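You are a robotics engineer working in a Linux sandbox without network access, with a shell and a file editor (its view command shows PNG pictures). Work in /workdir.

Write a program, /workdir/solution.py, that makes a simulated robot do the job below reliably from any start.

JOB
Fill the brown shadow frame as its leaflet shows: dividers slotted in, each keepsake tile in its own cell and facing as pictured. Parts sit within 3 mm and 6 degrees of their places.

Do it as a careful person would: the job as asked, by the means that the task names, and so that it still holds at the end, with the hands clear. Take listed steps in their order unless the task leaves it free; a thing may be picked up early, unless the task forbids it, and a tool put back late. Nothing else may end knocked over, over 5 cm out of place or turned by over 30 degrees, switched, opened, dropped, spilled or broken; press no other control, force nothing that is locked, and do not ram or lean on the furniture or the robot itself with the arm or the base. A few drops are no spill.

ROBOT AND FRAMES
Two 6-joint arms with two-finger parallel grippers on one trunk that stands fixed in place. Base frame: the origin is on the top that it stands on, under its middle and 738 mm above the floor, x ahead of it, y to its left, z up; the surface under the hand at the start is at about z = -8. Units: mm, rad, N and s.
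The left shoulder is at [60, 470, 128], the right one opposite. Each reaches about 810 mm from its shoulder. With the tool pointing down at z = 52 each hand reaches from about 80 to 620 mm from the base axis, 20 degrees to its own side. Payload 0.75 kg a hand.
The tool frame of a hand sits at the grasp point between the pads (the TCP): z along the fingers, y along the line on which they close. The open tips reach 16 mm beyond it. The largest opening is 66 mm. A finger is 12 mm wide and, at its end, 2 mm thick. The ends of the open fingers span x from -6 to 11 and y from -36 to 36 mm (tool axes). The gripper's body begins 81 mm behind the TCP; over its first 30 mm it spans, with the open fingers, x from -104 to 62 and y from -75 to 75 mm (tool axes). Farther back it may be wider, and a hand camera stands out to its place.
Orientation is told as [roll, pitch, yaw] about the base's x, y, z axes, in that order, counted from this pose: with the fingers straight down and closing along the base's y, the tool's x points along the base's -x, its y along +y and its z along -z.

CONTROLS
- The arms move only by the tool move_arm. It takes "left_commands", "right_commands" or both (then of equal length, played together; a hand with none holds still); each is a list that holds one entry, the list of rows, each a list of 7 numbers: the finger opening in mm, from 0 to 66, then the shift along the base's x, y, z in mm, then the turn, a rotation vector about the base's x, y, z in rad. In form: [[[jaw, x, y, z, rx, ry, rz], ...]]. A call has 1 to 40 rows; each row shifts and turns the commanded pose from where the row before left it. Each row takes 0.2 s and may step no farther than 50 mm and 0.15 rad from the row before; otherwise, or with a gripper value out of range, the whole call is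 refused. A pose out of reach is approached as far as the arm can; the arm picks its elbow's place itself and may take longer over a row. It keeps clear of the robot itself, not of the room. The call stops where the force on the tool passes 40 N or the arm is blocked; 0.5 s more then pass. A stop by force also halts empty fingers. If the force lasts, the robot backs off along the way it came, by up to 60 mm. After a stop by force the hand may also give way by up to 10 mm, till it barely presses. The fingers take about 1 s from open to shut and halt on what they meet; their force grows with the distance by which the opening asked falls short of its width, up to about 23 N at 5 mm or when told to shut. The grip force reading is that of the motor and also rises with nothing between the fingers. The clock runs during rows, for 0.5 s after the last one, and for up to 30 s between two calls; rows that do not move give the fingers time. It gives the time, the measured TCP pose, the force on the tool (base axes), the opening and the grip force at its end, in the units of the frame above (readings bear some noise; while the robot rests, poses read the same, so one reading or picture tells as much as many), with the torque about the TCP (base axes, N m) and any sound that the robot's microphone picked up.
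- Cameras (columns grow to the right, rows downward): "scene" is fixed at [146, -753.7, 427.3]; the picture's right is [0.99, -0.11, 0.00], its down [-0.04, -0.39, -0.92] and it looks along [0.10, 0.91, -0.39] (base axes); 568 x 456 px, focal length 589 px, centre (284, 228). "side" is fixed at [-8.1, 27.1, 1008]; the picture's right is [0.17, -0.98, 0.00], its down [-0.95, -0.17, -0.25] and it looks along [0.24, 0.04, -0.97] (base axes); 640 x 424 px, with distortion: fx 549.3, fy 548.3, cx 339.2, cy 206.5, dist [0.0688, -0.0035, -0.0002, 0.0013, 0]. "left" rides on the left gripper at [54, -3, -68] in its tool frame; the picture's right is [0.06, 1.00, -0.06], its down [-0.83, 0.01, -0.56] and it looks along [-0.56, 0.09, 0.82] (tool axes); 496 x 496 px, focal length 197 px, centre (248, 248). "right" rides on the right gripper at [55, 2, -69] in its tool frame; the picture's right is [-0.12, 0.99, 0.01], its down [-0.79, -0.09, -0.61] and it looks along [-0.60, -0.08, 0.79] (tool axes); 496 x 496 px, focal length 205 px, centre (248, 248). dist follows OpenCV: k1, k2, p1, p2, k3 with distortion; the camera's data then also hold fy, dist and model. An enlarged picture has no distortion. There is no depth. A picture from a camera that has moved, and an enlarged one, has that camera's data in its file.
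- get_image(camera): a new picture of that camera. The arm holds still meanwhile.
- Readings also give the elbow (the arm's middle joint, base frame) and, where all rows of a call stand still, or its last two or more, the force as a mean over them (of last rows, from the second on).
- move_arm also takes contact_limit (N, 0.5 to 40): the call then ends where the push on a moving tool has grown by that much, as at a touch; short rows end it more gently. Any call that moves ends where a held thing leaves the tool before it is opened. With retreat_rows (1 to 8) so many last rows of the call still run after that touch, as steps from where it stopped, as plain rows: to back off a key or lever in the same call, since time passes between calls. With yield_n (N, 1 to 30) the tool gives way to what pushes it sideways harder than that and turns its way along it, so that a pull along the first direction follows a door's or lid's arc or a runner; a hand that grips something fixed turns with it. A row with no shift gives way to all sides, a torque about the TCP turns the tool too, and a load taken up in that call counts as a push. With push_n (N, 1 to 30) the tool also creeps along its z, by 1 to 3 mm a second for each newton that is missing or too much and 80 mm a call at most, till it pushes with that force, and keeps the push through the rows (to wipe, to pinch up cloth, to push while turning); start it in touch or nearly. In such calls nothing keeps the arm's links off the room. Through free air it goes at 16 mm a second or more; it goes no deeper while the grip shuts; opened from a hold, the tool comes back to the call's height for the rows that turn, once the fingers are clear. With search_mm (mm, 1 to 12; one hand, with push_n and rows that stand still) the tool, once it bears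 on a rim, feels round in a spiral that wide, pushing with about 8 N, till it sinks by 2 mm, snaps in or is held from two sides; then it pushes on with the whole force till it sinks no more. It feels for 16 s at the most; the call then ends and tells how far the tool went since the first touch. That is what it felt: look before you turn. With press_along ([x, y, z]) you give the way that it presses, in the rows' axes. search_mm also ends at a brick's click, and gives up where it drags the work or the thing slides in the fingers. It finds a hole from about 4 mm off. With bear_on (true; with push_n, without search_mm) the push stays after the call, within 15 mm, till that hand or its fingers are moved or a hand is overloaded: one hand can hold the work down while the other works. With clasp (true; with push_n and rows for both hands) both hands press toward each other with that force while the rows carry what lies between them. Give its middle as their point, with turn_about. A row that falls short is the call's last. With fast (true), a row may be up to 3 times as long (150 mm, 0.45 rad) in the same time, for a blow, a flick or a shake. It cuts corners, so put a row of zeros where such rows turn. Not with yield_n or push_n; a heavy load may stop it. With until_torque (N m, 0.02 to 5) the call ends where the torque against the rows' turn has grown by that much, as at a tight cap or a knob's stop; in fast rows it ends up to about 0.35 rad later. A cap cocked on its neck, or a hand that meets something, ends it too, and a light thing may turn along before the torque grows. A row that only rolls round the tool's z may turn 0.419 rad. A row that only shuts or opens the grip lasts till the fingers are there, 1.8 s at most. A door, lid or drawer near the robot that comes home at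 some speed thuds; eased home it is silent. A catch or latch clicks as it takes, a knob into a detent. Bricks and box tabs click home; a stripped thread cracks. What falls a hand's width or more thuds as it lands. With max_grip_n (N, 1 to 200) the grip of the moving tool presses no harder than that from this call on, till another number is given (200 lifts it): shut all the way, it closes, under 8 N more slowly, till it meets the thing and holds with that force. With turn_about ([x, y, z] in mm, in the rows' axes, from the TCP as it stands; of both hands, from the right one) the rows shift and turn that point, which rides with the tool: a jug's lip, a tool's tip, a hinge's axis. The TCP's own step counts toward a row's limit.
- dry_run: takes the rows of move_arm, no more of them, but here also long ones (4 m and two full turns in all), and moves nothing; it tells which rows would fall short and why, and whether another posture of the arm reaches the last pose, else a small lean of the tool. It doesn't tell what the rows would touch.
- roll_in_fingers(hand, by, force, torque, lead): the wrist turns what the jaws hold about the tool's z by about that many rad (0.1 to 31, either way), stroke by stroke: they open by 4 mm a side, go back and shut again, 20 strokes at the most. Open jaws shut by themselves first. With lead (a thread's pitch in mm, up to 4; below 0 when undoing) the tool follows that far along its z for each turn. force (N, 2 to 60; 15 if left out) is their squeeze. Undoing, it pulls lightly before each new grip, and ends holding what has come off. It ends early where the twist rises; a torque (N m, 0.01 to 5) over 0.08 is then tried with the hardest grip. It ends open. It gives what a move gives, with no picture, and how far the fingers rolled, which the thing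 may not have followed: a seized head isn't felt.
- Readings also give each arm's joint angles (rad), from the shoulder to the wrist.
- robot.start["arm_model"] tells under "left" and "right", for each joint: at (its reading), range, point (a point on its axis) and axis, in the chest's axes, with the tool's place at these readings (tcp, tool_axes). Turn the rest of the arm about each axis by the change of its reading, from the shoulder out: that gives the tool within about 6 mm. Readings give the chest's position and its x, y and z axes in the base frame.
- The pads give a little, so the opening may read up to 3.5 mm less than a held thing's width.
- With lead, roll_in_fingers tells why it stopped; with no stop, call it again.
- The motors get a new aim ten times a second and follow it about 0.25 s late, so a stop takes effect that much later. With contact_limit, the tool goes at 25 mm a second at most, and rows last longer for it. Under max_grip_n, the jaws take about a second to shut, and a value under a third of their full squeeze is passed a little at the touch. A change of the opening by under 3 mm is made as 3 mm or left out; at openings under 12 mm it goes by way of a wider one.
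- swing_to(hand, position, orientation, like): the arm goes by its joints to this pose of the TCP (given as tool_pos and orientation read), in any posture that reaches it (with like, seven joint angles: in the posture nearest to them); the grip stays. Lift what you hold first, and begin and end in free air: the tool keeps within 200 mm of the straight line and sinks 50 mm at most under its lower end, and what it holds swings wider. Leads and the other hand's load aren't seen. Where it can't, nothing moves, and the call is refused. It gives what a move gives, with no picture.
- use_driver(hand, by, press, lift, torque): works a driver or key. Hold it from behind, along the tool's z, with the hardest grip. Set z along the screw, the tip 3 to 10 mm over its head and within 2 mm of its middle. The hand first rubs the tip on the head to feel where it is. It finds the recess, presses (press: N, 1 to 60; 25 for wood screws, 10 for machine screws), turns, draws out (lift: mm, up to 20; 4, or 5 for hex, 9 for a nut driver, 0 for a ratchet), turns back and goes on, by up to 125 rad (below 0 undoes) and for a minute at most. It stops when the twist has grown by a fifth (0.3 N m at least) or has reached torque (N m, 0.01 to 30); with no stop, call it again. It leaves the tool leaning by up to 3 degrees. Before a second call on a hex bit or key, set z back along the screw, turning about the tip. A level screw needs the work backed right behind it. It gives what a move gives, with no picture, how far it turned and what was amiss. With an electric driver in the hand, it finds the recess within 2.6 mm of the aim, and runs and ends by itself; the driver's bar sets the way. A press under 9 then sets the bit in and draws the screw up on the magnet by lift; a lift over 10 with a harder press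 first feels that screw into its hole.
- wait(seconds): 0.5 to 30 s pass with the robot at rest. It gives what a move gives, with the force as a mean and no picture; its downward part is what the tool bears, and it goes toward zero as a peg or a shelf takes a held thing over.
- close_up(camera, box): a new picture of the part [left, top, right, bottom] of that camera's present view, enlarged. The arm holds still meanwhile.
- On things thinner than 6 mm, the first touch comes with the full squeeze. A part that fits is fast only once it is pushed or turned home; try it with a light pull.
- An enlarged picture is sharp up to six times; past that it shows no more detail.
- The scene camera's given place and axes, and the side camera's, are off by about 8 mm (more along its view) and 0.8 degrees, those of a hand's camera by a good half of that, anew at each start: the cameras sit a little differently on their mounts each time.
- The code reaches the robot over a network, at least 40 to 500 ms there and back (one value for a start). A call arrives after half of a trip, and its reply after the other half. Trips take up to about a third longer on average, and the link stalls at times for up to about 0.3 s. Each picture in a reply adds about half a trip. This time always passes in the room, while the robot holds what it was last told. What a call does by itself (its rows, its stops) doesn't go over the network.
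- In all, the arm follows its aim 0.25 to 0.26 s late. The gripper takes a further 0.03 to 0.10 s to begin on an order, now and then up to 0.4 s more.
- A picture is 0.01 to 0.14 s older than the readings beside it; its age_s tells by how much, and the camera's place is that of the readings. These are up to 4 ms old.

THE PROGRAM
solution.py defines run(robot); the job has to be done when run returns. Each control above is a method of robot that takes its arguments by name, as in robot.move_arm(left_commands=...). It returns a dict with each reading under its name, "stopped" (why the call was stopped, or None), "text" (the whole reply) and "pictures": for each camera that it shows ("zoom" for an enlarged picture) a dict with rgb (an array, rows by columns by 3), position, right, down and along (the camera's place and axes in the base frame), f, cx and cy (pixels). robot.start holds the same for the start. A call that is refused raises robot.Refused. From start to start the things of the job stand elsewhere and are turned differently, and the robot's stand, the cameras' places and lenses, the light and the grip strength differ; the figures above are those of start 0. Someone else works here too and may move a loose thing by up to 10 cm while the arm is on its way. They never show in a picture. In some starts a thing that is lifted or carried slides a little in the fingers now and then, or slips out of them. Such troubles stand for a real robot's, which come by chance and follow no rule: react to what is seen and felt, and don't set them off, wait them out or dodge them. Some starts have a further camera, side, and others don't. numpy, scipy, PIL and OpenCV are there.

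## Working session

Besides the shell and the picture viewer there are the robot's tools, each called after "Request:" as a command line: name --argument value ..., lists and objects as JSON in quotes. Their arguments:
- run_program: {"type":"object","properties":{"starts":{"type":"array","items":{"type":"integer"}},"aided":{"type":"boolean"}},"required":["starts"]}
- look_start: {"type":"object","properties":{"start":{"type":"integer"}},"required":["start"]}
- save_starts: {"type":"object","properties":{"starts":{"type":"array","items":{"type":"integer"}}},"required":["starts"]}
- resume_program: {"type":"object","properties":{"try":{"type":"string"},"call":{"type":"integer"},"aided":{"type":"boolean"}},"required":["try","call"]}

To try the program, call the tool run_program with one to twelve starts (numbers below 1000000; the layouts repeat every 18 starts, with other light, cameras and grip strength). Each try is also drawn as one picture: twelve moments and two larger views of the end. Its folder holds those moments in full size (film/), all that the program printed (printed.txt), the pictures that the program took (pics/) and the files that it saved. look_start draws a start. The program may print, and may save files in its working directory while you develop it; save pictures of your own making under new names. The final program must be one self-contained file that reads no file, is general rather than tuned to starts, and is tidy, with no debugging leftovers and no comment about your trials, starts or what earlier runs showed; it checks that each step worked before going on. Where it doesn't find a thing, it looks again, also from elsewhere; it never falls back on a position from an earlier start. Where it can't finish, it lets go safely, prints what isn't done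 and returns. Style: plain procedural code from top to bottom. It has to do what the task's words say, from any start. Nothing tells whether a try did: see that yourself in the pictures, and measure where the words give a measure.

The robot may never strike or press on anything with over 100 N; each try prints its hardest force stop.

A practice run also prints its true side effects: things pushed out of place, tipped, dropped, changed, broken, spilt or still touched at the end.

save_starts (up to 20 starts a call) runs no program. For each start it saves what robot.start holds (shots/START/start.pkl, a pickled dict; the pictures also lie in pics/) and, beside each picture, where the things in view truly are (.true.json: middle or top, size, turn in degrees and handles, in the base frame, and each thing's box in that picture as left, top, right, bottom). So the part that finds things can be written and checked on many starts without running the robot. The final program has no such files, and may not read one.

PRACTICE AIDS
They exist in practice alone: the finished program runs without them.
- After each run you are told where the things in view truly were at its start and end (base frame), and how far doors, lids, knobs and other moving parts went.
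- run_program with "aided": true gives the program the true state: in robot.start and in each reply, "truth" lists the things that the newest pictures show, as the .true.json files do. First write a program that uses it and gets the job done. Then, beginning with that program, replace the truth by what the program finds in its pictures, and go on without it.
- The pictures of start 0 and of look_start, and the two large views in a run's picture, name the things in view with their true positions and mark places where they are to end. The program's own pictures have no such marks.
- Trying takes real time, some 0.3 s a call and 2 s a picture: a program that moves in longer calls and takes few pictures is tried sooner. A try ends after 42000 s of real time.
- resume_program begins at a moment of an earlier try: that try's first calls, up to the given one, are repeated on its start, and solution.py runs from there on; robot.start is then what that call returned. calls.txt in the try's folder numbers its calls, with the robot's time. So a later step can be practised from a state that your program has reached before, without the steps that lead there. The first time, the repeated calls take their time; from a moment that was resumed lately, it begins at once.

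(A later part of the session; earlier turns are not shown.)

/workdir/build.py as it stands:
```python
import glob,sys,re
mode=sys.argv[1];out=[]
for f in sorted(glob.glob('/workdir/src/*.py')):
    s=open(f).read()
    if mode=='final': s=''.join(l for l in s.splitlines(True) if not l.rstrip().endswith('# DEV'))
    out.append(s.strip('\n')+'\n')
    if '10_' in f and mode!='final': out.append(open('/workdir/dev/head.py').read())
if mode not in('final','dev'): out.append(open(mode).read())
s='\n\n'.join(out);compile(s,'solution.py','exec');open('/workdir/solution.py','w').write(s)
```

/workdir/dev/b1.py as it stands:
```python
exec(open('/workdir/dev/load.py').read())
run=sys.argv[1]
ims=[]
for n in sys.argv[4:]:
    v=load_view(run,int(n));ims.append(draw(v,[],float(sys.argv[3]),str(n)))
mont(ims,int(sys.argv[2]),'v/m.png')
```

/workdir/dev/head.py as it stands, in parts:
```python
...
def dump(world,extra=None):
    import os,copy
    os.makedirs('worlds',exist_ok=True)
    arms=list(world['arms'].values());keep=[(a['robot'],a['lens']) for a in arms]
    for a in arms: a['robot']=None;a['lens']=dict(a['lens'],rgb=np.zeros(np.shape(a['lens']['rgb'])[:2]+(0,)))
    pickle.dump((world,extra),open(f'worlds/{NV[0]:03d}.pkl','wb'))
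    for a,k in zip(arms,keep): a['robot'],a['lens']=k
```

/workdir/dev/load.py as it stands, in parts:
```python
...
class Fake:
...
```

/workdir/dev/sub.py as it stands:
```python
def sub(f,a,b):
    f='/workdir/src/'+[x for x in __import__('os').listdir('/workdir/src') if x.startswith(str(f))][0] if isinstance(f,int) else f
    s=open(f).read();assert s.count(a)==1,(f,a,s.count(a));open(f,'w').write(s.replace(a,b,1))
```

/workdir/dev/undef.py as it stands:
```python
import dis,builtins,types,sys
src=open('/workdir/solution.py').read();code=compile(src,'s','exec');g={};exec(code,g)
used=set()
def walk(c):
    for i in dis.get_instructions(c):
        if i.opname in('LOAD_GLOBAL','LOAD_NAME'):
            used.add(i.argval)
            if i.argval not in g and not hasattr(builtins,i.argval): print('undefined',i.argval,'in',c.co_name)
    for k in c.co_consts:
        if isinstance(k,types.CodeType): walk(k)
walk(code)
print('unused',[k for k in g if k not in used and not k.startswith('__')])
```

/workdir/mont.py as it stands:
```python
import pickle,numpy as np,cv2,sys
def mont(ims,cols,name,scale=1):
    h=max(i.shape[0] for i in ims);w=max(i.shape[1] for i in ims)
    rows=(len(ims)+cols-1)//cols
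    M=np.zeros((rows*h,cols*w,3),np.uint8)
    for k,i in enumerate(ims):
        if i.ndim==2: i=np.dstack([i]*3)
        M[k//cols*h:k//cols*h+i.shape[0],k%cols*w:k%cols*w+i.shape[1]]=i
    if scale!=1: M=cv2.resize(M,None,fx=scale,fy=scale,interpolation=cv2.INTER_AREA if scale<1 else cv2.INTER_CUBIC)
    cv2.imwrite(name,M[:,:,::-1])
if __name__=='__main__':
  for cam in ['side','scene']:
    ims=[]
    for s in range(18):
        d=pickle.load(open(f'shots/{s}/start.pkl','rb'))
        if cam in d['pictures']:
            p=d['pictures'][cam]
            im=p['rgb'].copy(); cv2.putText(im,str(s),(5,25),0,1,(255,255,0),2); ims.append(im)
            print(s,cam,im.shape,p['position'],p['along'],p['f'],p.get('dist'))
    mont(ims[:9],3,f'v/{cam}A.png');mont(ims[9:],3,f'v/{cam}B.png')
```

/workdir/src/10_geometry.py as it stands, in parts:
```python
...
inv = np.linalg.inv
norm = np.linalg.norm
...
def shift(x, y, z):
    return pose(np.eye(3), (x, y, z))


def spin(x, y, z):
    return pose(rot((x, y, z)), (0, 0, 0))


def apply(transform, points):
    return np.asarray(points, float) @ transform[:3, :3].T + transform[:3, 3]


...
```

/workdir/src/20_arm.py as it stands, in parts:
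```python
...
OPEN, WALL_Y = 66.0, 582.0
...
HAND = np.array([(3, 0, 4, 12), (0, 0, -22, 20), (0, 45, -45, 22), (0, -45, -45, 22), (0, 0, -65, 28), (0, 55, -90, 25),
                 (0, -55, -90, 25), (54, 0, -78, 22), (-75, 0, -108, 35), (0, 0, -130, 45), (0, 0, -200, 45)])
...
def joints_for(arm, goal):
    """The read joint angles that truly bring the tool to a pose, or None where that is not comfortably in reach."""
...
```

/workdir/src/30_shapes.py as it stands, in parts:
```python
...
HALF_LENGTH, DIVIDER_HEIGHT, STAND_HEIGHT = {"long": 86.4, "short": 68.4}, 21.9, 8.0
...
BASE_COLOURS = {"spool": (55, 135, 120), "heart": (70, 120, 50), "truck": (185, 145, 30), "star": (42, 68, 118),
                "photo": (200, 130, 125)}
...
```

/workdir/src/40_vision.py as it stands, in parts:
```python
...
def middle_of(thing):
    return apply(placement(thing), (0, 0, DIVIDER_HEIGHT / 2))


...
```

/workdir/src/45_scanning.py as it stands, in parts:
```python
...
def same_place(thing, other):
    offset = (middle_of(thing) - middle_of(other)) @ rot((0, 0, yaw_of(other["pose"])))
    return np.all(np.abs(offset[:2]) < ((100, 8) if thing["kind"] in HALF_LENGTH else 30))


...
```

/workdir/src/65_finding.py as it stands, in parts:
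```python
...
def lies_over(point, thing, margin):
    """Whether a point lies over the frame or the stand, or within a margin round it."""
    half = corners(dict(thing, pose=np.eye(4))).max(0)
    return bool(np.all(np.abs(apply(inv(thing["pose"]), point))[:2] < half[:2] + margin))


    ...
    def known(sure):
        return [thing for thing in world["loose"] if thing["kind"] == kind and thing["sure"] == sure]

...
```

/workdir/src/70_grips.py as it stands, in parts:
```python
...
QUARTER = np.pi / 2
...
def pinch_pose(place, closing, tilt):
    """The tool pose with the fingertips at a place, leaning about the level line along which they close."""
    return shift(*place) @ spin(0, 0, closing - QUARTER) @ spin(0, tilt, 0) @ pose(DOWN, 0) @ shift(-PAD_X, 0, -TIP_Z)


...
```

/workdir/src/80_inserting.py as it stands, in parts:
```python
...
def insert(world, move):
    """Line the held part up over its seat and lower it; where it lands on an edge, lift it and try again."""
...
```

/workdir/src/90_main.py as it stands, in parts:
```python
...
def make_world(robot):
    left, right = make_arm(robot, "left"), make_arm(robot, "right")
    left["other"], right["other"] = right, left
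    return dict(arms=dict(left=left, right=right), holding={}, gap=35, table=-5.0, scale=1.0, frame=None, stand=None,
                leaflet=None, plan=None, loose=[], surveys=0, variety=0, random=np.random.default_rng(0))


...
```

View /workdir/v/m.png

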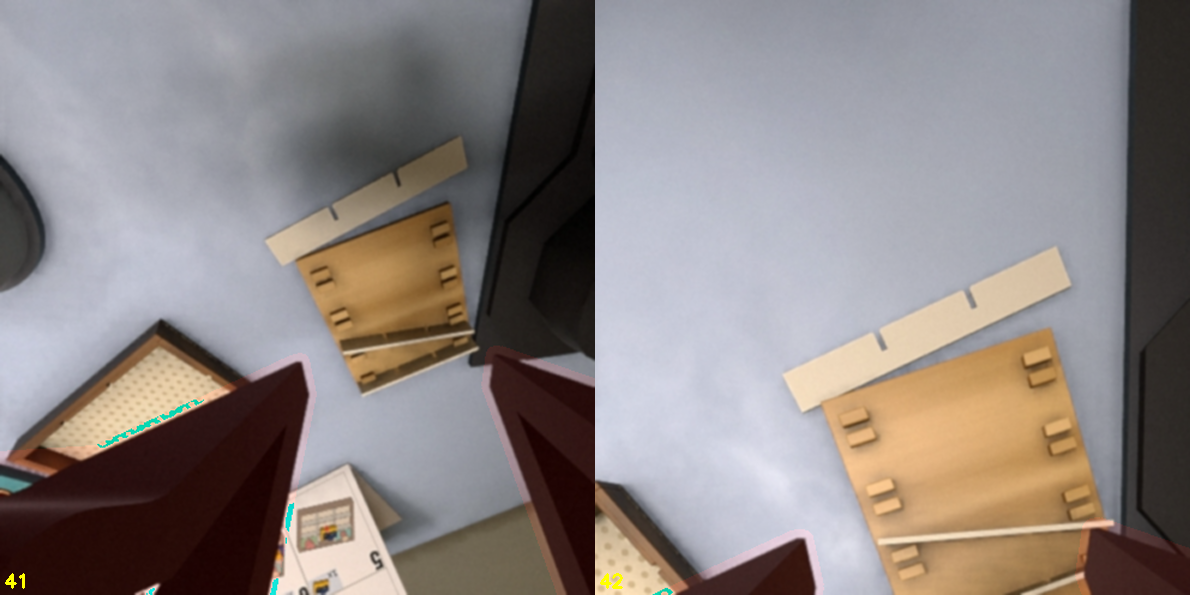

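```bash
cd /workdir && cat > /tmp/e.py <<'E'
import sys;sys.path.insert(0,'/workdir/dev')
from sub import sub
sub(20,'''    """How far the elbow stays from the outer side of the left arm's base plate, where the wall may begin."""
    return WALL_Y - arm["points"][0, 1] - (25 - 300 * np.sin(q[1])) * np.sin(q[0]) - 25 * abs(np.cos(q[0]))''',
'''    """How far the elbow, swinging round to here, stays from the left base plate's outer side, where a wall may begin."""
    swing = min(q[0], np.pi / 2)
    return WALL_Y - arm["points"][0, 1] - (25 - 300 * np.sin(q[1])) * np.sin(swing) - 25 * abs(np.cos(swing))''')
sub(65,'''    """The loose dividers of a kind: those known for sure, else those seen where one was lost, at the stand or elsewhere."""''',
'''    """The loose dividers of a kind. It looks where one was let go or lost; while none is known, at the stand and elsewhere."""''')
sub(65,'''    if lost and not known(True):''','''    if lost:''')
sub(65,'''        if known(True):
            break''','''        if number >= len(lost) and known(True):
            break''')
sub(65,'''            world["loose"] = [thing for thing in world["loose"] if thing["kind"] not in HALF_LENGTH]
            world["loose"] += [dict(divider, sure=True) for divider in found]''',
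'''            elsewhere = [thing for thing in world["loose"] if thing["kind"] in BASE_COLOURS or (
                norm(middle_of(thing)[:2] - place) > 90 and not any(same_place(thing, other) for other in found))]
            world["loose"] = elsewhere + [dict(divider, sure=True) for divider in found]''')
sub(65,'''            borne = not lifted or lies_over(middle, stand, 40) or lies_over(middle, frame, 40)''',
'''            borne = lifted == any(lies_over(middle, thing, 40 * lifted) for thing in (stand, frame))''')
sub(70,'''x / 30) for end in (-1, 1) for x in (14, 26)]''','''abs(x - 14) / 20) for end in (-1, 1) for x in (8, 14, 26)]''')
sub(90,'''    places = [world["frame"]["pose"] @ seat for seat in seats]
''','''    places = [world["frame"]["pose"] @ seat for seat in seats]
    dump(world, (kind, seats, parts))  # DEV
''')
E
python3 /tmp/e.py && python3 build.py dev && python3 dev/undef.py
```

```text
unused ['STAT', 'load_view', 'save', 'run']
```

Request:
run_program --starts '[6,0,2,3,5,7,8,10]'

```text
start 6: the program ran to its end; ended at 1244 s after 713 calls; force stops 2, the hardest at 44 N; side effects: none; picture: runs/023_start6/film.png
truly, at the start (base frame, mm): shadow frame middle [188.0, 58.0, 4.0], turned 124.0 degrees; long divider middle [6.0, 254.0, -7.0], turned -66.0 degrees; short divider middle [113.0, 284.0, 9.0], turned 93.0 degrees; long divider middle [59.0, 286.0, 9.0], turned -70.0 degrees; short divider middle [149.0, 295.0, 9.0], turned 107.0 degrees; toy truck tile middle [258.0, -308.0, 8.0], turned -27.0 degrees; thread spool tile middle [227.0, -89.0, 10.0], turned -53.0 degrees; heart tile middle [116.0, -88.0, 7.0], turned 169.0 degrees; star tile middle [58.0, -337.0, 7.0], turned -91.0 degrees; photo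 block tile middle [257.0, -220.0, 7.0], turned -180.0 degrees; frame leaflet middle [461.0, 68.0, 119.0], turned -66.0 degrees; divider stand middle [95.0, 279.0, -1.0], turned -73.0 degrees
truly, at the end (base frame, mm): shadow frame middle [190.0, 51.0, 4.0], turned 125.0 degrees; long divider middle [173.0, 39.0, 6.0], turned 125.0 degrees; short divider middle [175.0, 73.0, 6.0], turned 35.0 degrees; long divider middle [207.0, 63.0, 6.0], turned -55.0 degrees; short divider middle [205.0, 29.0, 6.0], turned 35.0 degrees; toy truck tile middle [189.0, 51.0, 12.0], turned 125.0 degrees; thread spool tile middle [186.0, -16.0, 15.0], turned -55.0 degrees; heart tile middle [125.0, 71.0, 12.0], turned 125.0 degrees; star tile middle [255.0, 31.0, 12.0], turned 124.0 degrees; photo block tile middle [194.0, 118.0, 12.0], turned 125.0 degrees; pink album page middle [291.0, -515.0, 10.0], turned -81.0 degrees; title cover middle [385.0, -501.0, 9.0], turned -81.0 degrees; yellow album page middle [480.0, -486.0, 10.0], turned -81.0 degrees; page rest middle [396.0, -574.0, -1.0], turned -81.0 degrees; divider stand middle [84.0, 278.0, -1.0], turned -74.0 degrees; back cover middle [313.0, -661.0, 26.0], turned -81.0 degrees
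The frame is filled as its leaflet shows.
r loL.? loL[STOP stopped in row 1 (left hand): the f].~? shL.? shL[STOP stopped in row 6 (left hand): the h]vr shL[STOP stopped in row 1 (left hand): the f]r shL[STOP stopped in row 7 (left hand): the h]vr shL[STOP stopped in row 9 (left hand): the h]vr shL.? heR.? spR.? trR.? phR.~? stR.? pics 141 cpu 164

start 0: the program ran to its end; ended at 445 s after 245 calls; force stops 0; side effects: none; picture: runs/023_start0/film.png
truly, at the start (base frame, mm): shadow frame middle [232.0, -112.0, 6.0], turned 130.0 degrees; long divider middle [255.0, 340.0, 11.0], turned -110.0 degrees; short divider middle [314.0, 314.0, 11.0], turned 73.0 degrees; long divider middle [295.0, 317.0, 11.0], turned -114.0 degrees; short divider middle [353.0, 302.0, 11.0], turned 73.0 degrees; toy truck tile middle [160.0, 180.0, 10.0], turned 142.0 degrees; thread spool tile middle [314.0, 130.0, 13.0], turned 77.0 degrees; heart tile middle [429.0, -220.0, 9.0], turned -64.0 degrees; star tile middle [345.0, 40.0, 9.0], turned 77.0 degrees; photo block tile middle [304.0, -237.0, 9.0], turned 66.0 degrees; divider stand middle [295.0, 320.0, 0.0], turned -107.0 degrees; frame leaflet middle [553.0, 166.0, 120.0], turned -75.0 degrees
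truly, at the end (base frame, mm): shadow frame middle [230.0, -112.0, 6.0], turned 129.0 degrees; long divider middle [247.0, -98.0, 8.0], turned -51.0 degrees; short divider middle [218.0, 54.0, -6.0], turned 0.0 degrees; long divider middle [212.0, -126.0, 8.0], turned 129.0 degrees; short divider middle [351.0, 303.0, 11.0], turned 73.0 degrees; toy truck tile middle [160.0, 180.0, 10.0], turned 142.0 degrees; thread spool tile middle [314.0, 130.0, 13.0], turned 77.0 degrees; heart tile middle [429.0, -220.0, 9.0], turned -64.0 degrees; star tile middle [345.0, 40.0, 9.0], turned 77.0 degrees; photo block tile middle [304.0, -237.0, 9.0], turned 66.0 degrees; divider stand middle [294.0, 320.0, 0.0], turned -107.0 degrees; title cover middle [355.0, -459.0, 10.0], turned -75.0 degrees; pink album page middle [269.0, -482.0, 11.0], turned -75.0 degrees; yellow album page middle [441.0, -435.0, 11.0], turned -75.0 degrees; page rest middle [373.0, -526.0, 0.0], turned -75.0 degrees; frame leaflet middle [553.0, 166.0, 120.0], turned -75.0 degrees
Not in the frame: short divider, short divider, spool tile, heart tile, truck tile, star tile, photo tile.
r loL.? loL..? shLvr pics 53 cpu 89

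start 2: the program ran to its end; ended at 1133 s after 505 calls; force stops 0; side effects: none; picture: runs/023_start2/film.png
truly, at the start (base frame, mm): shadow frame middle [329.0, 18.0, 7.0], turned -87.0 degrees; long divider middle [143.0, 287.0, 13.0], turned -85.0 degrees; short divider middle [238.0, 283.0, 13.0], turned 115.0 degrees; long divider middle [203.0, 270.0, 13.0], turned -89.0 degrees; short divider middle [278.0, 288.0, 13.0], turned 97.0 degrees; toy truck tile middle [160.0, 17.0, 12.0], turned -121.0 degrees; thread spool tile middle [221.0, -190.0, 15.0], turned 18.0 degrees; heart tile middle [470.0, -302.0, 11.0], turned 97.0 degrees; star tile middle [359.0, -381.0, 11.0], turned 41.0 degrees; photo block tile middle [434.0, -169.0, 11.0], turned -161.0 degrees; frame leaflet middle [554.0, 118.0, 123.0], turned -76.0 degrees; divider stand middle [218.0, 281.0, 2.0], turned -83.0 degrees; pink album page middle [287.0, -511.0, 14.0], turned -104.0 degrees; title cover middle [375.0, -534.0, 13.0], turned -104.0 degrees
truly, at the end (base frame, mm): shadow frame middle [329.0, 18.0, 7.0], turned -87.0 degrees; long divider middle [148.0, -18.0, 8.0], turned -177.0 degrees; short divider middle [139.0, -124.0, 17.0], turned 25.0 degrees; long divider middle [127.0, -86.0, 21.0], turned 179.0 degrees; short divider middle [143.0, -160.0, 25.0], turned 5.0 degrees; toy truck tile middle [152.0, 18.0, 12.0], turned -108.0 degrees; thread spool tile middle [222.0, -195.0, 15.0], turned 18.0 degrees; heart tile middle [470.0, -302.0, 11.0], turned 97.0 degrees; star tile middle [359.0, -381.0, 11.0], turned 41.0 degrees; photo block tile middle [434.0, -169.0, 11.0], turned -161.0 degrees; pink album page middle [287.0,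 -511.0, 14.0], turned -104.0 degrees; title cover middle [375.0, -534.0, 13.0], turned -104.0 degrees; yellow album page middle [463.0, -556.0, 14.0], turned -104.0 degrees; page rest middle [356.0, -607.0, 2.0], turned -104.0 degrees; back cover middle [250.0, -657.0, 30.0], turned -104.0 degrees; frame leaflet middle [554.0, 118.0, 123.0], turned -76.0 degrees
Not in the frame: long divider, long divider, short divider, short divider, spool tile, heart tile, truck tile, star tile, photo tile.
r loLv[STOP None ["left hand out of reach, appr] loL loLv loRv pics 124 cpu 453

start 3: the program ran to its end; ended at 1072 s after 576 calls; force stops 0; side effects: none; picture: runs/023_start3/film.png
truly, at the start (base frame, mm): shadow frame middle [309.0, 76.0, 4.0], turned -54.0 degrees; long divider middle [244.0, 339.0, 10.0], turned -57.0 degrees; short divider middle [316.0, 360.0, 10.0], turned 105.0 degrees; long divider middle [290.0, 372.0, 10.0], turned -76.0 degrees; short divider middle [353.0, 370.0, 10.0], turned 105.0 degrees; toy truck tile middle [216.0, -164.0, 9.0], turned 166.0 degrees; thread spool tile middle [361.0, -100.0, 11.0], turned -84.0 degrees; heart tile middle [333.0, -279.0, 8.0], turned 106.0 degrees; star tile middle [297.0, -147.0, 8.0], turned 3.0 degrees; photo block tile middle [398.0, -198.0, 8.0], turned -162.0 degrees; divider stand middle [298.0, 355.0, -1.0], turned -75.0 degrees; frame leaflet middle [580.0, 140.0, 120.0], turned -86.0 degrees; title cover middle [339.0, -432.0, 10.0], turned -91.0 degrees; yellow album page middle [425.0, -433.0, 11.0], turned -91.0 degrees
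truly, at the end (base frame, mm): shadow frame middle [307.0, 75.0, 4.0], turned -53.0 degrees; long divider middle [324.0, 87.0, 7.0], turned -53.0 degrees; short divider middle [323.0, 53.0, 7.0], turned -143.0 degrees; long divider middle [289.0, 62.0, 7.0], turned -53.0 degrees; short divider middle [290.0, 97.0, 7.0], turned -144.0 degrees; toy truck tile middle [305.0, 75.0, 13.0], turned 127.0 degrees; thread spool tile middle [305.0, 4.0, 16.0], turned -53.0 degrees; heart tile middle [240.0, 93.0, 12.0], turned 126.0 degrees; star tile middle [373.0, 55.0, 12.0], turned 127.0 degrees; photo block tile middle [308.0, 143.0, 12.0], turned 127.0 degrees; divider stand middle [294.0, 355.0, -1.0], turned -75.0 degrees; title cover middle [339.0, -432.0, 10.0], turned -91.0 degrees; pink album page middle [252.0, -431.0, 11.0], turned -91.0 degrees; yellow album page middle [425.0, -433.0, 11.0], turned -91.0 degrees; page rest middle [338.0, -508.0, 0.0], turned -91.0 degrees; back cover middle [251.0, -584.0, 27.0], turned -91.0 degrees
The frame is filled as its leaflet shows.
r loL.? loL.? shL.~? shL.~? heR.? spR.? trR....~? phR.? stR.? pics 118 cpu 107

start 5: the program ran to its end; ended at 1970 s after 824 calls; force stops 0; side effects: none; picture: runs/023_start5/film.png
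truly, at the start (base frame, mm): shadow frame middle [170.0, 111.0, 10.0], turned -105.0 degrees; long divider middle [267.0, 342.0, 16.0], turned -86.0 degrees; short divider middle [352.0, 327.0, 16.0], turned 88.0 degrees; long divider middle [313.0, 328.0, 16.0], turned -92.0 degrees; short divider middle [391.0, 325.0, 16.0], turned 88.0 degrees; toy truck tile middle [163.0, -121.0, 15.0], turned -90.0 degrees; thread spool tile middle [336.0, -352.0, 17.0], turned -114.0 degrees; heart tile middle [412.0, -250.0, 14.0], turned -101.0 degrees; star tile middle [257.0, -138.0, 14.0], turned -178.0 degrees; photo block tile middle [36.0, -180.0, 14.0], turned -141.0 degrees; frame leaflet middle [494.0, 29.0, 122.0], turned -94.0 degrees; divider stand middle [332.0, 328.0, 5.0], turned -92.0 degrees
truly, at the end (base frame, mm): shadow frame middle [174.0, 104.0, 10.0], turned -105.0 degrees; long divider middle [309.0, -4.0, 16.0], turned -90.0 degrees; short divider middle [391.0, -22.0, 16.0], turned 84.0 degrees; long divider middle [195.0, 98.0, 13.0], turned -105.0 degrees; short divider middle [430.0, -26.0, 16.0], turned 84.0 degrees; toy truck tile middle [163.0, -121.0, 15.0], turned -90.0 degrees; thread spool tile middle [336.0, -352.0, 17.0], turned -114.0 degrees; heart tile middle [412.0, -250.0, 14.0], turned -101.0 degrees; star tile middle [257.0, -138.0, 14.0], turned -178.0 degrees; photo block tile middle [36.0, -180.0, 14.0], turned -141.0 degrees; title cover middle [327.0, -487.0, 14.0], turned -93.0 degrees; pink album page middle [227.0, -482.0, 15.0], turned -93.0 degrees; yellow album page middle [426.0, -491.0, 15.0], turned -93.0 degrees; page rest middle [323.0, -564.0, 5.0], turned -93.0 degrees; back cover middle [221.0, -638.0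, 31.0], turned -93.0 degrees; teal album page middle [320.0, -642.0, 15.0], turned -93.0 degrees
Not in the frame: long divider, short divider, short divider, spool tile, heart tile, truck tile, star tile, photo tile.
r loLr.rrv loL loL.? pics 221 cpu 953

start 7: the program ran to its end; ended at 1103 s after 549 calls; force stops 0; side effects: none; picture: runs/023_start7/film.png
truly, at the start (base frame, mm): shadow frame middle [245.0, 93.0, 9.0], turned -65.0 degrees; long divider middle [2.0, 263.0, 15.0], turned -95.0 degrees; short divider middle [69.0, 246.0, 15.0], turned 85.0 degrees; long divider middle [28.0, 250.0, 15.0], turned -95.0 degrees; short divider middle [110.0, 243.0, 15.0], turned 85.0 degrees; toy truck tile middle [505.0, -214.0, 14.0], turned 122.0 degrees; thread spool tile middle [252.0, -227.0, 16.0], turned 179.0 degrees; heart tile middle [311.0, -111.0, 13.0], turned 39.0 degrees; star tile middle [225.0, -152.0, 13.0], turned -140.0 degrees; photo block tile middle [122.0, 6.0, 13.0], turned 39.0 degrees; frame leaflet middle [459.0, 221.0, 126.0], turned -68.0 degrees; divider stand middle [48.0, 248.0, 3.0], turned -95.0 degrees; title cover middle [362.0, -401.0, 12.0], turned -72.0 degrees; yellow album page middle [443.0, -375.0, 13.0], turned -72.0 degrees; pink album page middle [281.0, -427.0, 13.0], turned -72.0 degrees
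truly, at the end (base frame, mm): shadow frame middle [241.0, 92.0, 9.0], turned -64.0 degrees; long divider middle [219.0, 81.0, 12.0], turned -64.0 degrees; short divider middle [253.0, 65.0, 12.0], turned -154.0 degrees; long divider middle [261.0, 102.0, 12.0], turned -64.0 degrees; short divider middle [228.0, 118.0, 12.0], turned -154.0 degrees; toy truck tile middle [240.0, 93.0, 19.0], turned 116.0 degrees; thread spool tile middle [224.0, 19.0, 21.0], turned 116.0 degrees; heart tile middle [173.0, 124.0, 18.0], turned 116.0 degrees; star tile middle [308.0, 60.0, 18.0], turned 116.0 degrees; photo block tile middle [256.0, 164.0, 18.0], turned 116.0 degrees; pink album page middle [281.0, -427.0, 13.0], turned -72.0 degrees; title cover middle [362.0, -401.0, 12.0], turned -72.0 degrees; frame leaflet middle [459.0, 221.0, 126.0], turned -68.0 degrees; yellow album page middle [443.0, -375.0, 13.0], turned -72.0 degrees; page rest middle [385.0, -472.0, 3.0], turned -72.0 degrees; back cover middle [327.0, -569.0, 29.0], turned -72.0 degrees
The frame is filled as its leaflet shows.
r loL.~? loL.? shL...? shL.? heR.? spR.? trR.? phL.? stR.~? pics 118 cpu 114

start 8: the program ran to its end; ended at 519 s after 314 calls; force stops 0; side effects: none; picture: runs/023_start8/film.png
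truly, at the start (base frame, mm): shadow frame middle [191.0, -27.0, 8.0], turned 173.0 degrees; long divider middle [274.0, 214.0, 13.0], turned -79.0 degrees; short divider middle [334.0, 229.0, 13.0], turned 109.0 degrees; long divider middle [314.0, 220.0, 13.0], turned -79.0 degrees; short divider middle [396.0, 243.0, 13.0], turned 107.0 degrees; toy truck tile middle [350.0, -161.0, 12.0], turned 120.0 degrees; thread spool tile middle [384.0, -390.0, 15.0], turned -48.0 degrees; heart tile middle [57.0, -152.0, 11.0], turned 45.0 degrees; star tile middle [174.0, -291.0, 11.0], turned -94.0 degrees; photo block tile middle [304.0, -255.0, 11.0], turned 109.0 degrees; divider stand middle [338.0, 226.0, 2.0], turned -73.0 degrees; frame leaflet middle [570.0, 74.0, 116.0], turned -82.0 degrees; pink album page middle [316.0, -533.0, 14.0], turned -124.0 degrees
truly, at the end (base frame, mm): shadow frame middle [191.0, -26.0, 8.0], turned 173.0 degrees; long divider middle [342.0, -1.0, 13.0], turned -89.0 degrees; short divider middle [408.0, 5.0, 7.0], turned 97.0 degrees; long divider middle [382.0, -1.0, 13.0], turned -89.0 degrees; short divider middle [466.0, 8.0, 13.0], turned 97.0 degrees; toy truck tile middle [350.0, -161.0, 12.0], turned 120.0 degrees; thread spool tile middle [384.0, -390.0, 15.0], turned -48.0 degrees; heart tile middle [57.0, -152.0, 11.0], turned 45.0 degrees; star tile middle [174.0, -291.0, 11.0], turned -94.0 degrees; photo block tile middle [304.0, -255.0, 11.0], turned 109.0 degrees; pink album page middle [316.0, -533.0, 14.0], turned -124.0 degrees; title cover middle [387.0, -581.0, 12.0], turned -124.0 degrees; page rest middle [346.0, -641.0, 2.0], turned -124.0 degrees; back cover middle [234.0, -653.0, 30.0], turned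 -124.0 degrees; yellow album page middle [458.0, -630.0, 14.0], turned -124.0 degrees; teal album page middle [305.0, -702.0, 14.0], turned -124.0 degrees
Not in the frame: long divider, long divider, short divider, short divider, spool tile, heart tile, truck tile, star tile, photo tile.
r loLrrrrv loL loR loR loL loR loR pics 74 cpu 146

start 10: the program ran to its end; ended at 1833 s after 931 calls; force stops 0; side effects: none; picture: runs/023_start10/film.png
truly, at the start (base frame, mm): shadow frame middle [174.0, 26.0, 7.0], turned -85.0 degrees; long divider middle [8.0, 243.0, 12.0], turned -66.0 degrees; short divider middle [91.0, 274.0, 12.0], turned 113.0 degrees; long divider middle [30.0, 266.0, 12.0], turned -70.0 degrees; short divider middle [125.0, 289.0, 12.0], turned 113.0 degrees; toy truck tile middle [214.0, -189.0, 11.0], turned 4.0 degrees; thread spool tile middle [37.0, -251.0, 14.0], turned 124.0 degrees; heart tile middle [306.0, -373.0, 10.0], turned -101.0 degrees; star tile middle [290.0, -179.0, 10.0], turned -50.0 degrees; photo block tile middle [72.0, -167.0, 10.0], turned -136.0 degrees; frame leaflet middle [468.0, 1.0, 121.0], turned -75.0 degrees; divider stand middle [73.0, 267.0, 2.0], turned -67.0 degrees
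truly, at the end (base frame, mm): shadow frame middle [174.0, 26.0, 7.0], turned -85.0 degrees; long divider middle [281.0, 182.0, 5.0], turned -90.0 degrees; short divider middle [91.0, 275.0, 12.0], turned 113.0 degrees; long divider middle [195.0, 27.0, 9.0], turned -85.0 degrees; short divider middle [125.0, 289.0, 12.0], turned 113.0 degrees; toy truck tile middle [214.0, -189.0, 11.0], turned 4.0 degrees; thread spool tile middle [37.0, -251.0, 14.0], turned 124.0 degrees; heart tile middle [306.0, -373.0, 10.0], turned -101.0 degrees; star tile middle [290.0, -179.0, 10.0], turned -50.0 degrees; photo block tile middle [72.0, -167.0, 10.0], turned -136.0 degrees; yellow album page middle [352.0, -530.0, 14.0], turned -71.0 degrees; title cover middle [269.0, -560.0, 12.0], turned -71.0 degrees; pink album page middle [185.0, -589.0, 14.0], turned -71.0 degrees; page rest middle [292.0, -627.0, 3.0], turned -71.0 degrees; divider stand middle [73.0, 267.0, 2.0], turned -67.0 degrees; green album page middle [400.0, -664.0, 14.0], turned -71.0 degrees
Not in the frame: long divider, short divider, short divider, spool tile, heart tile, truck tile, star tile, photo tile.
r loLrrrvr loLrrrv[HEARD : thud]r loL.? loLrrrvr loLrrrvr loLrrrvr loLrrrvr loLrrrvr loLrrrvr loLrrrv pics 193 cpu 312
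```

View /workdir/runs/023_start8/film.png

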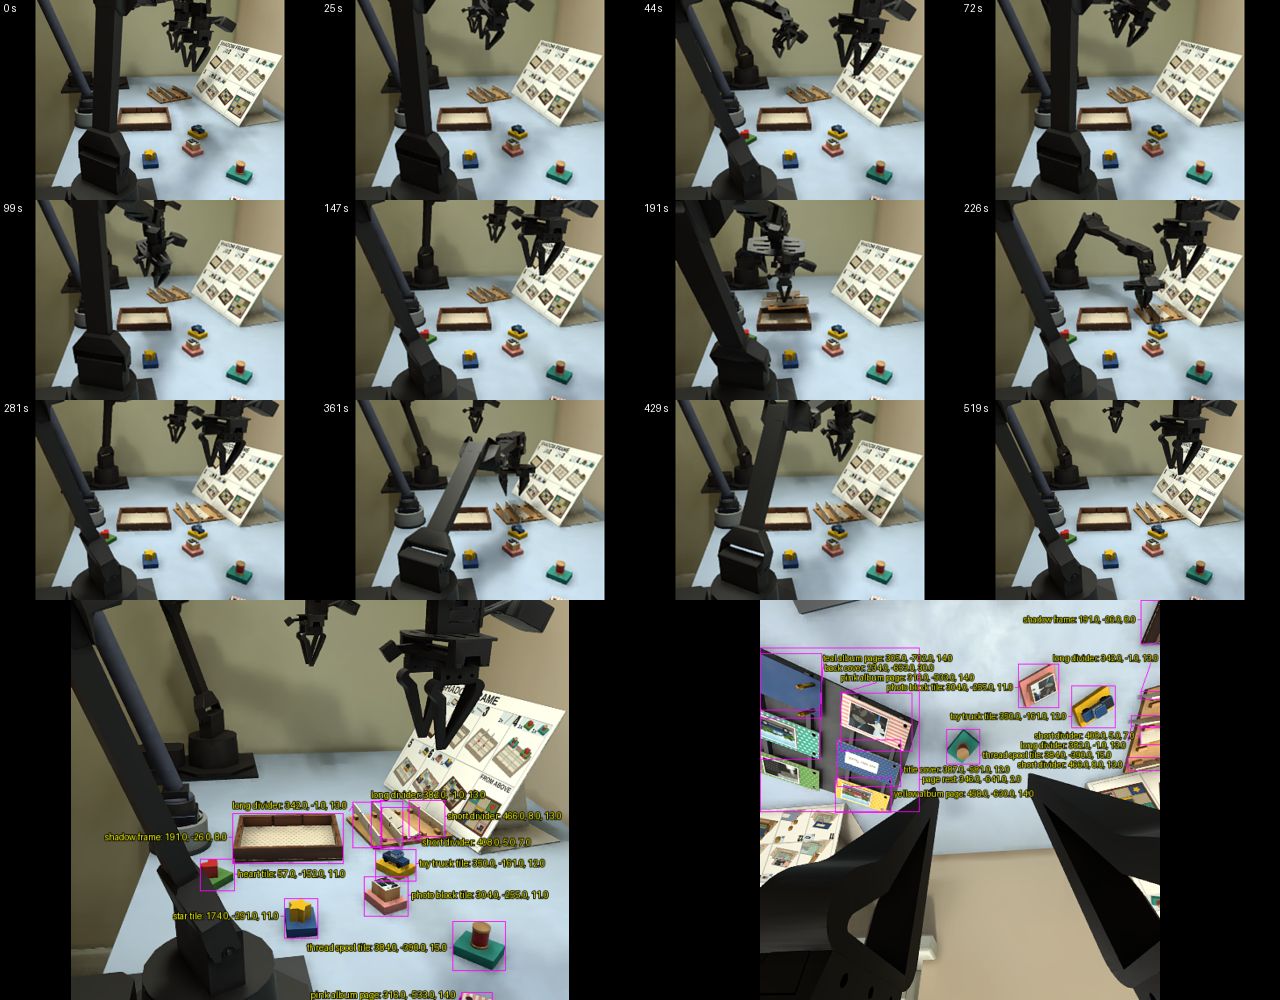

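```bash
cd /workdir && for s in 8 5 2 10; do echo S$s; sed -n '/^relocate stand/,$p' runs/023_start$s/log.txt | head -17 | cut -c1-150; done
```

```text
S8
relocate stand 29 0.7976062893867493 0.91792656587473 [-5.4   1.01  0.19 -0.03  0.01  1.11]
  divider long False 54 0.95 595 [310.27 215.79  14.92]
  divider long False 46 0.83 496 [271.13 210.07  15.56]
  divider short False 41 0.97 318 [392.83 238.23  14.18]
  divider short False 41 0.88 454 [330.57 224.98  14.65]
== pick long left 0.2 [ -3.7   0.   24.8   0.    0.  180. ]
hover 32 0.98 125 [ 3.2  -0.99  0.92  0.01 -0.04  0.13]
shut 2.0 3.0 [-0.29 -1.78 -0.33  0.01 -0.   -0.01]
    frame 33 0.6 477 [-0.72  0.58 -0.07  0.11 -0.17  0.04]
    frame 34 0.54 296 [ 0.73 -2.53  1.94  0.29 -0.19  0.1 ]
  sight [-1.16 -0.32 28.16  0.26  0.09  0.12] held [ 0.33 -0.   -0.33 -0.   -0.16  0.  ]
relocate frame 36 0.3360897898674011 0.22626025791324736 [ 19.42 -88.05   5.98  -0.35  -0.48   5.48]
relocate frame 37 0.4275410771369934 0.18991097922848665 [ 27.1  -90.93   4.34  -0.25  -0.24   8.49]
relocate frame 38 0.3487571179866791 0.18087557603686635 [  35.77 -102.58   -3.78    0.04   -0.91   10.9 ]
relocate frame 38 0.3039281368255615 0.07829977628635347 [ 22.95 -25.6    0.06  -0.26   0.04 -55.41]
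set down True [340.66  -1.87   5.51]
  divider long False 48 0.59 769 [376.27  -4.9   15.12]
S5
relocate stand 29 0.793296754360199 0.9282407407407407 [-0.75 -1.04 -0.62 -0.02  0.04 -1.8 ]
  divider long False 47 0.92 607 [311.18 328.03  14.92]
  divider long False 43 0.95 431 [265.85 341.48  15.87]
  divider short False 40 0.92 335 [389.99 326.12  14.28]
  divider short False 40 0.9 437 [350.86 327.79  14.39]
== pick long left 0.1 [ -3.7    0.    24.39   0.     0.   180.  ]
hover 32 0.85 323 [ 3.66  0.32  1.64  0.34 -0.09  0.28]
shut 2.4 2.9 [-0.44 -1.6  -0.24  0.    0.    0.  ]
    frame 33 0.63 406 [ 1.09 -0.24 -1.17  0.09 -0.24 -0.01]
    frame 34 0.55 280 [ 0.29 -0.03  0.16  0.12 -0.01  0.03]
  sight [ 0.79  0.49 27.27  0.06 -0.04 -0.1 ] held [ 0.43 -0.   -0.24  0.    0.03 -0.  ]
relocate frame 36 0.4261643886566162 0.5377176015473888 [-0.89  0.97  1.6  -0.28 -0.18 -0.07]
    frame 37 0.66 453 [ 0.97 -0.91 -1.26  0.18  0.36  0.19]
    frame 38 0.55 281 [ 0.08 -0.11 -0.05  0.06 -0.03 -0.04]
    frame 39 0.37 724 [-0.69 -0.36  0.4   0.05  0.19  0.5 ]
    hold 38 [0.51 0.52] 176 [1.54 0.26 1.19 0.03 0.11 0.1 ]
  sight [ 1.98  0.65 29.12 -0.05  0.33  0.5 ] held [1.98 0.26 0.95 0.03 0.14 0.1 ]
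S2
relocate stand 28 0.7469083666801453 0.8466522678185745 [ 3.73  0.99 -0.69 -0.15  0.12 -7.69]
  divider long False 47 0.62 765 [141.37 287.76  12.68]
  divider long False 45 0.75 729 [202.06 271.25  12.86]
  divider short False 41 0.71 401 [235.87 284.52  12.99]
  divider short False 41 0.76 383 [276.15 289.7   13.09]
== pick long left 0.1 [ -3.7    0.    25.26   0.     0.   180.  ]
hover 31 0.75 157 [ 0.62 -0.11  0.25 -0.27  0.05  0.02]
shut 2.2 3.0 [ 0.01  0.33  0.11 -0.01 -0.    0.  ]
    frame 32 0.18 336 [ 2.88 -3.27 -0.73 -0.03 -0.02  4.17]
set down True [129.64 -93.86   8.2 ]
STOP None ["left hand out of reach, approached as far as the arm can: row 1 (row 1: the arm can't take that pose from this posture; short by 0.0 mm an
  divider long True 38 0.82 314 [146.25 -12.81   9.49]
  divider short True 29 0.07 256 [ 135.7  -124.67   -3.06]
== pick long left 1.9 [  7.7    0.    23.85 -22.44   0.   178.6 ]
hover 41 0.02 235 [-0.05  2.76 -0.01 -0.02 -0.   -1.69]
== pick long left 0.1 [ 77.3  -12.    11.13  90.     0.     0.  ]
hover 47 0.69 125 [-0.85  0.06  0.65 -0.    0.02  0.02]
S10
relocate stand 29 0.7545633912086487 0.7426160337552743 [ 2.87  1.66 -1.54 -0.05  0.23  6.97]
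  divider long False 42 0.76 749 [  7.85 243.39  14.6 ]
  divider long False 40 0.69 789 [ 29.85 265.89  14.39]
  divider short False 38 0.77 388 [124.33 288.33  14.46]
  divider short False 38 0.78 389 [ 89.59 274.58  14.5 ]
== pick long left 0.1 [ -3.7    0.    23.45   0.     0.   180.  ]
hover 32 0.94 112 [ 0.75 -0.84 -1.62 -0.   -0.23  0.15]
shut 2.1 2.8 [ 0.67  0.02 -0.29  0.   -0.   -0.  ]
    frame 33 0.54 669 [-0.1  -0.76 -0.64  0.08 -0.05  0.05]
relocate frame 34 0.7405796647071838 0.8805394990366089 [ 0.06  0.28  0.42 -0.3  -0.09 -0.05]
    frame 35 0.53 674 [-0.48 -0.94 -1.18  0.4   0.1   0.13]
relocate frame 36 0.7278082966804504 0.8977384464110127 [-0.24 -0.16  0.18 -0.14 -0.04 -0.01]
    frame 37 0.54 681 [ 0.24 -0.8  -1.2   0.5   0.11  0.14]
relocate frame 38 0.7226477265357971 0.9050880626223092 [-0.1   0.16 -0.08 -0.13 -0.03 -0.01]
set down True [279.22 179.44  -4.  ]
relocate stand 39 0.7681977152824402 0.9473684210526315 [ 0.16  0.17 -0.41 -0.01 -0.19  0.14]
  divider long False 47 0.77 803 [278.39 178.04   4.56]
```

```bash
cd /workdir && cat > dev/c2.py <<'E'
exec(open('/workdir/dev/load.py').read())
import json
w=make_world(Fake(6));r=w['arms']['right']
print(r['points'],r['home'][:3,3])
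for tilt in (0,.3,.5,.65,.8,.9):
    for d in range(820,500,-5):
        g=pinch_pose((60+d*np.cos(1.3),-470+d*np.sin(1.3),0),1.3+QUARTER,-tilt)
        q=joints_for(r,g)
        if q is not None: print(tilt,d,q,(apply(g,HAND[:,:3])[:,2]-HAND[:,3])[1:].min());break
for s in range(18):
    T={}
    for f in glob.glob(f'shots/{s}/pics/*.true.json'):
        j=json.load(open(f));j=j if isinstance(j,list) else j.get('things',j)
        for t in j:
            if 'divider' in t['name']: T[(t['name'],tuple(t['middle']))]=t
    st=[t for t in T.values() if 'stand' in t['name']]
    if not st: continue
    st=st[0];key=[k for k in st if 'turn' in k][0];P=shift(*st['middle'])@spin(0,0,np.radians(st[key]))
    print(s,round(norm(np.array(st['middle'][:2])-(60,-470))),*[f"{t['name'][0]}({apply(inv(P),t['middle'])[0]:.0f},{apply(inv(P),t['middle'])[1]:.0f},{(t[key]-st[key]+90)%180-90:.0f})" for t in T.values() if t is not st])
E
python3 dev/c2.py; sed -n '/== pick long left/,$p' runs/023_start6/log.txt | awk '/== pick/{n++} n==2||(n>=4&&n<=8)' | grep -v "frame\|sink\|sight\|peck" | cut -c1-130 | head -50
```

```text
[[  59.96 -470.12   80.  ]
 [  59.96 -470.12  128.  ]
 [ 181.51 -294.15  346.7 ]
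 [ 293.36 -132.39  383.1 ]
 [ 349.28  -51.5   401.3 ]
 [ 347.68  -53.5   296.6 ]] [346.18 -55.4  201.6 ]
0 585 [ 1.3   1.04  0.57 -0.    1.53 -0.  ] 18.0
0.3 650 [ 1.3   1.06  0.57 -0.    1.22 -0.  ] 17.396211351419986
0.5 695 [ 1.3   1.11  0.51 -0.    1.02 -0.  ] 15.122011844669714
0.65 720 [ 1.3   1.1   0.59 -0.    0.8  -0.  ] 12.490374046087467
0.8 740 [ 1.3   1.09  0.68 -0.    0.57 -0.  ] 7.407419306387549
0.9 750 [ 1.3   1.09  0.74 -0.    0.41 -0.  ] -2.9700065368199624
== pick long left 4.1 [  65.2   -10.59   10.16  -15.04 -119.66  119.66]
hover 40 0.93 287 [ 0.16 -3.66  1.18 -0.1  -0.09  0.01]
STOP stopped in row 1 (left hand): the force on the tool passed its limit at 44 N (the readings are from after the stop); the comm
shut 19.7 20.3 [-0.43 -0.48 -4.05  0.   -0.    0.01]
    hold 41 [0.16 0.69] 275 [-0.6   5.29 -0.03 -0.23  0.03 -3.36]
hover 43 0.6 254 [ 0.35  0.45 -0.24  0.6  -0.02 -0.04]
shut 2.0 2.8 [ 0.23 -0.5  -0.13 -0.    0.   -0.  ]
    hold 45 [0.61 0.74] 371 [ 0.14  0.17  0.56  0.21 -0.44  0.09]
    hold 47 [0.76 0.79] 339 [0.22 0.04 0.05 0.01 0.23 0.02]
seated? long 49 [0.97 0.97 0.97 0.97] [-0.18 -0.31 -0.56 -0.18 -0.02 -0.2 ]
== pick short left 1.1 [ -7.54   0.    21.91 -22.44   0.   178.6 ]
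hover 59 1.0 93 [-2.2  -0.52  1.6  -0.4  -0.01 -0.19]
shut 2.0 2.8 [-1.21 -1.15  0.45 -0.   -0.    0.01]
STOP stopped in row 6 (left hand): the held thing left the tool; the commanded pose is now the measured one []
set down False [153.65 166.89  69.38]
relocate stand 60 0.7947580218315125 0.9121338912133892 [ 0.43  0.06 -0.   -0.03  0.1  -0.14]
  divider short True 28 0.83 278 [144.69 215.39  -1.66]
== pick short left 0.3 [  52.34  -12.     10.16    0.   -127.28  127.28]
hover 63 0.68 143 [-2.48  8.32 -0.49 -0.08  0.   -0.27]
STOP stopped in row 1 (left hand): the force on the tool passed its limit at 44 N (the readings are from after the stop); the comm
shut 2.0 20.3 [-0.4  -0.4  -7.16  0.   -0.   -0.  ]
relocate stand 64 0.7853878140449524 0.9102296450939458 [-0.63 -0.48  0.02  0.01 -0.04 -0.13]
  divider short True 27 0.89 273 [154.3  212.4    0.78]
== pick short left 0.4 [ 52.34  12.    10.16  -0.   127.28 127.28]
hover 67 0.73 271 [-0.17  1.86 -0.53 -0.25 -0.15  1.13]
shut 18.8 20.3 [-0.35 -1.7   0.84  0.   -0.   -0.  ]
    hold 68 [0.41 0.55] 222 [-1.01  0.23  0.27 -0.16  0.17 -1.97]
hover 70 0.48 207 [-0.54  6.79 -0.65 -0.04 -0.04 -0.09]
STOP stopped in row 7 (left hand): the held thing left the tool; the commanded pose is now the measured one []
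set down False [142.68 214.68  -2.75]
relocate stand 71 0.7984161376953125 0.9145833333333333 [ 1.14  1.3   0.06  0.01  0.   -0.54]
  divider short True 27 0.87 256 [155.99 210.15  -0.69]
== pick short left 1.1 [ 52.34  12.    10.16  -0.   127.28 127.28]
hover 74 0.66 257 [-0.36  0.93 -0.69 -0.18 -0.16  0.75]
shut 18.9 20.3 [ 0.55 -2.23 -1.13  0.   -0.   -0.  ]
    hold 75 [0.12 0.59] 224 [ 0.09  2.    0.44 -0.15  0.35  0.01]
hover 77 0.48 201 [ 0.72  5.48 -0.69 -0.01 -0.04 -0.08]
STOP stopped in row 9 (left hand): the held thing left the tool; the commanded pose is now the measured one []
set down False [145.74 206.87   0.43]
relocate stand 78 0.8263925313949585 0.9218106995884774 [ 1.33 10.11  0.11 -0.    0.01 -0.44]
  divider short True 27 0.92 276 [152.1  206.8    2.02]
== pick short left 1.3 [ 46.77  12.    10.16  -0.   127.28 127.28]
hover 81 0.9 267 [ 0.12  1.6  -0.06 -0.14 -0.02  0.52]
shut 19.7 20.3 [-0.3  -1.73  1.17 -0.   -0.   -0.01]
    hold 82 [0.42 0.78] 232 [-0.39  0.56 -0.17 -0.06 -0.21 -1.  ]
hover 84 0.65 119 [ 0.05 -0.52  0.54  0.    0.02 -0.01]
shut 2.0 2.8 [-0.36 -0.04  0.88 -0.   -0.   -0.  ]
no route left [302.18 371.14 281.01] [-20.69 252.   184.66]
no route left [302.18 371.14 281.01] [-53.28 205.38 184.66]
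no route left [302.18 371.14 281.01] [ 52.98 149.05 169.55]Traceback (most recent call last):
  File "/workdir/dev/c2.py", line 15, in <module>
    if 'divider' in t['name']: T[(t['name'],tuple(t['middle']))]=t
                                                  ~^^^^^^^^^^
KeyError: 'middle'
```

```bash
cd /workdir && grep -n -B3 -A1 "passed its limit" runs/023_start6/calls.txt | cut -c1-330; head -c 600 shots/0/pics/000_scene.true.json; python3 dev/b1.py runs/023_start6 4 .75 40 62 63 67 69 70 77 84
```

```text
{"time_s": 0.0, "things": [{"name": "shadow frame", "centre": [232.0, -112.0, 6.0], "size": [184.0, 148.0, 27.0], "yaw": 130.0, "tilt": 0, "foot_top_z": [-8.0, 19.0], "box": [192, 287, 381, 413]}, {"name": "long divider", "centre": [255.0, 340.0, 11.0], "size": [173.0, 3.0, 22.0], "yaw": -110.0, "tilt": 0, "foot_top_z": [0.0, 22.0], "box": [258, 189, 283, 231]}, {"name": "short divider", "centre": [314.0, 314.0, 11.0], "size": [137.0, 3.0, 22.0], "yaw": 73.0, "tilt": 0, "foot_top_z": [0.0, 22.0], "box": [297, 195, 309, 231]}, {"name": "long divider", "centre": [295.0, 317.0, 11.0], "size": [17
```

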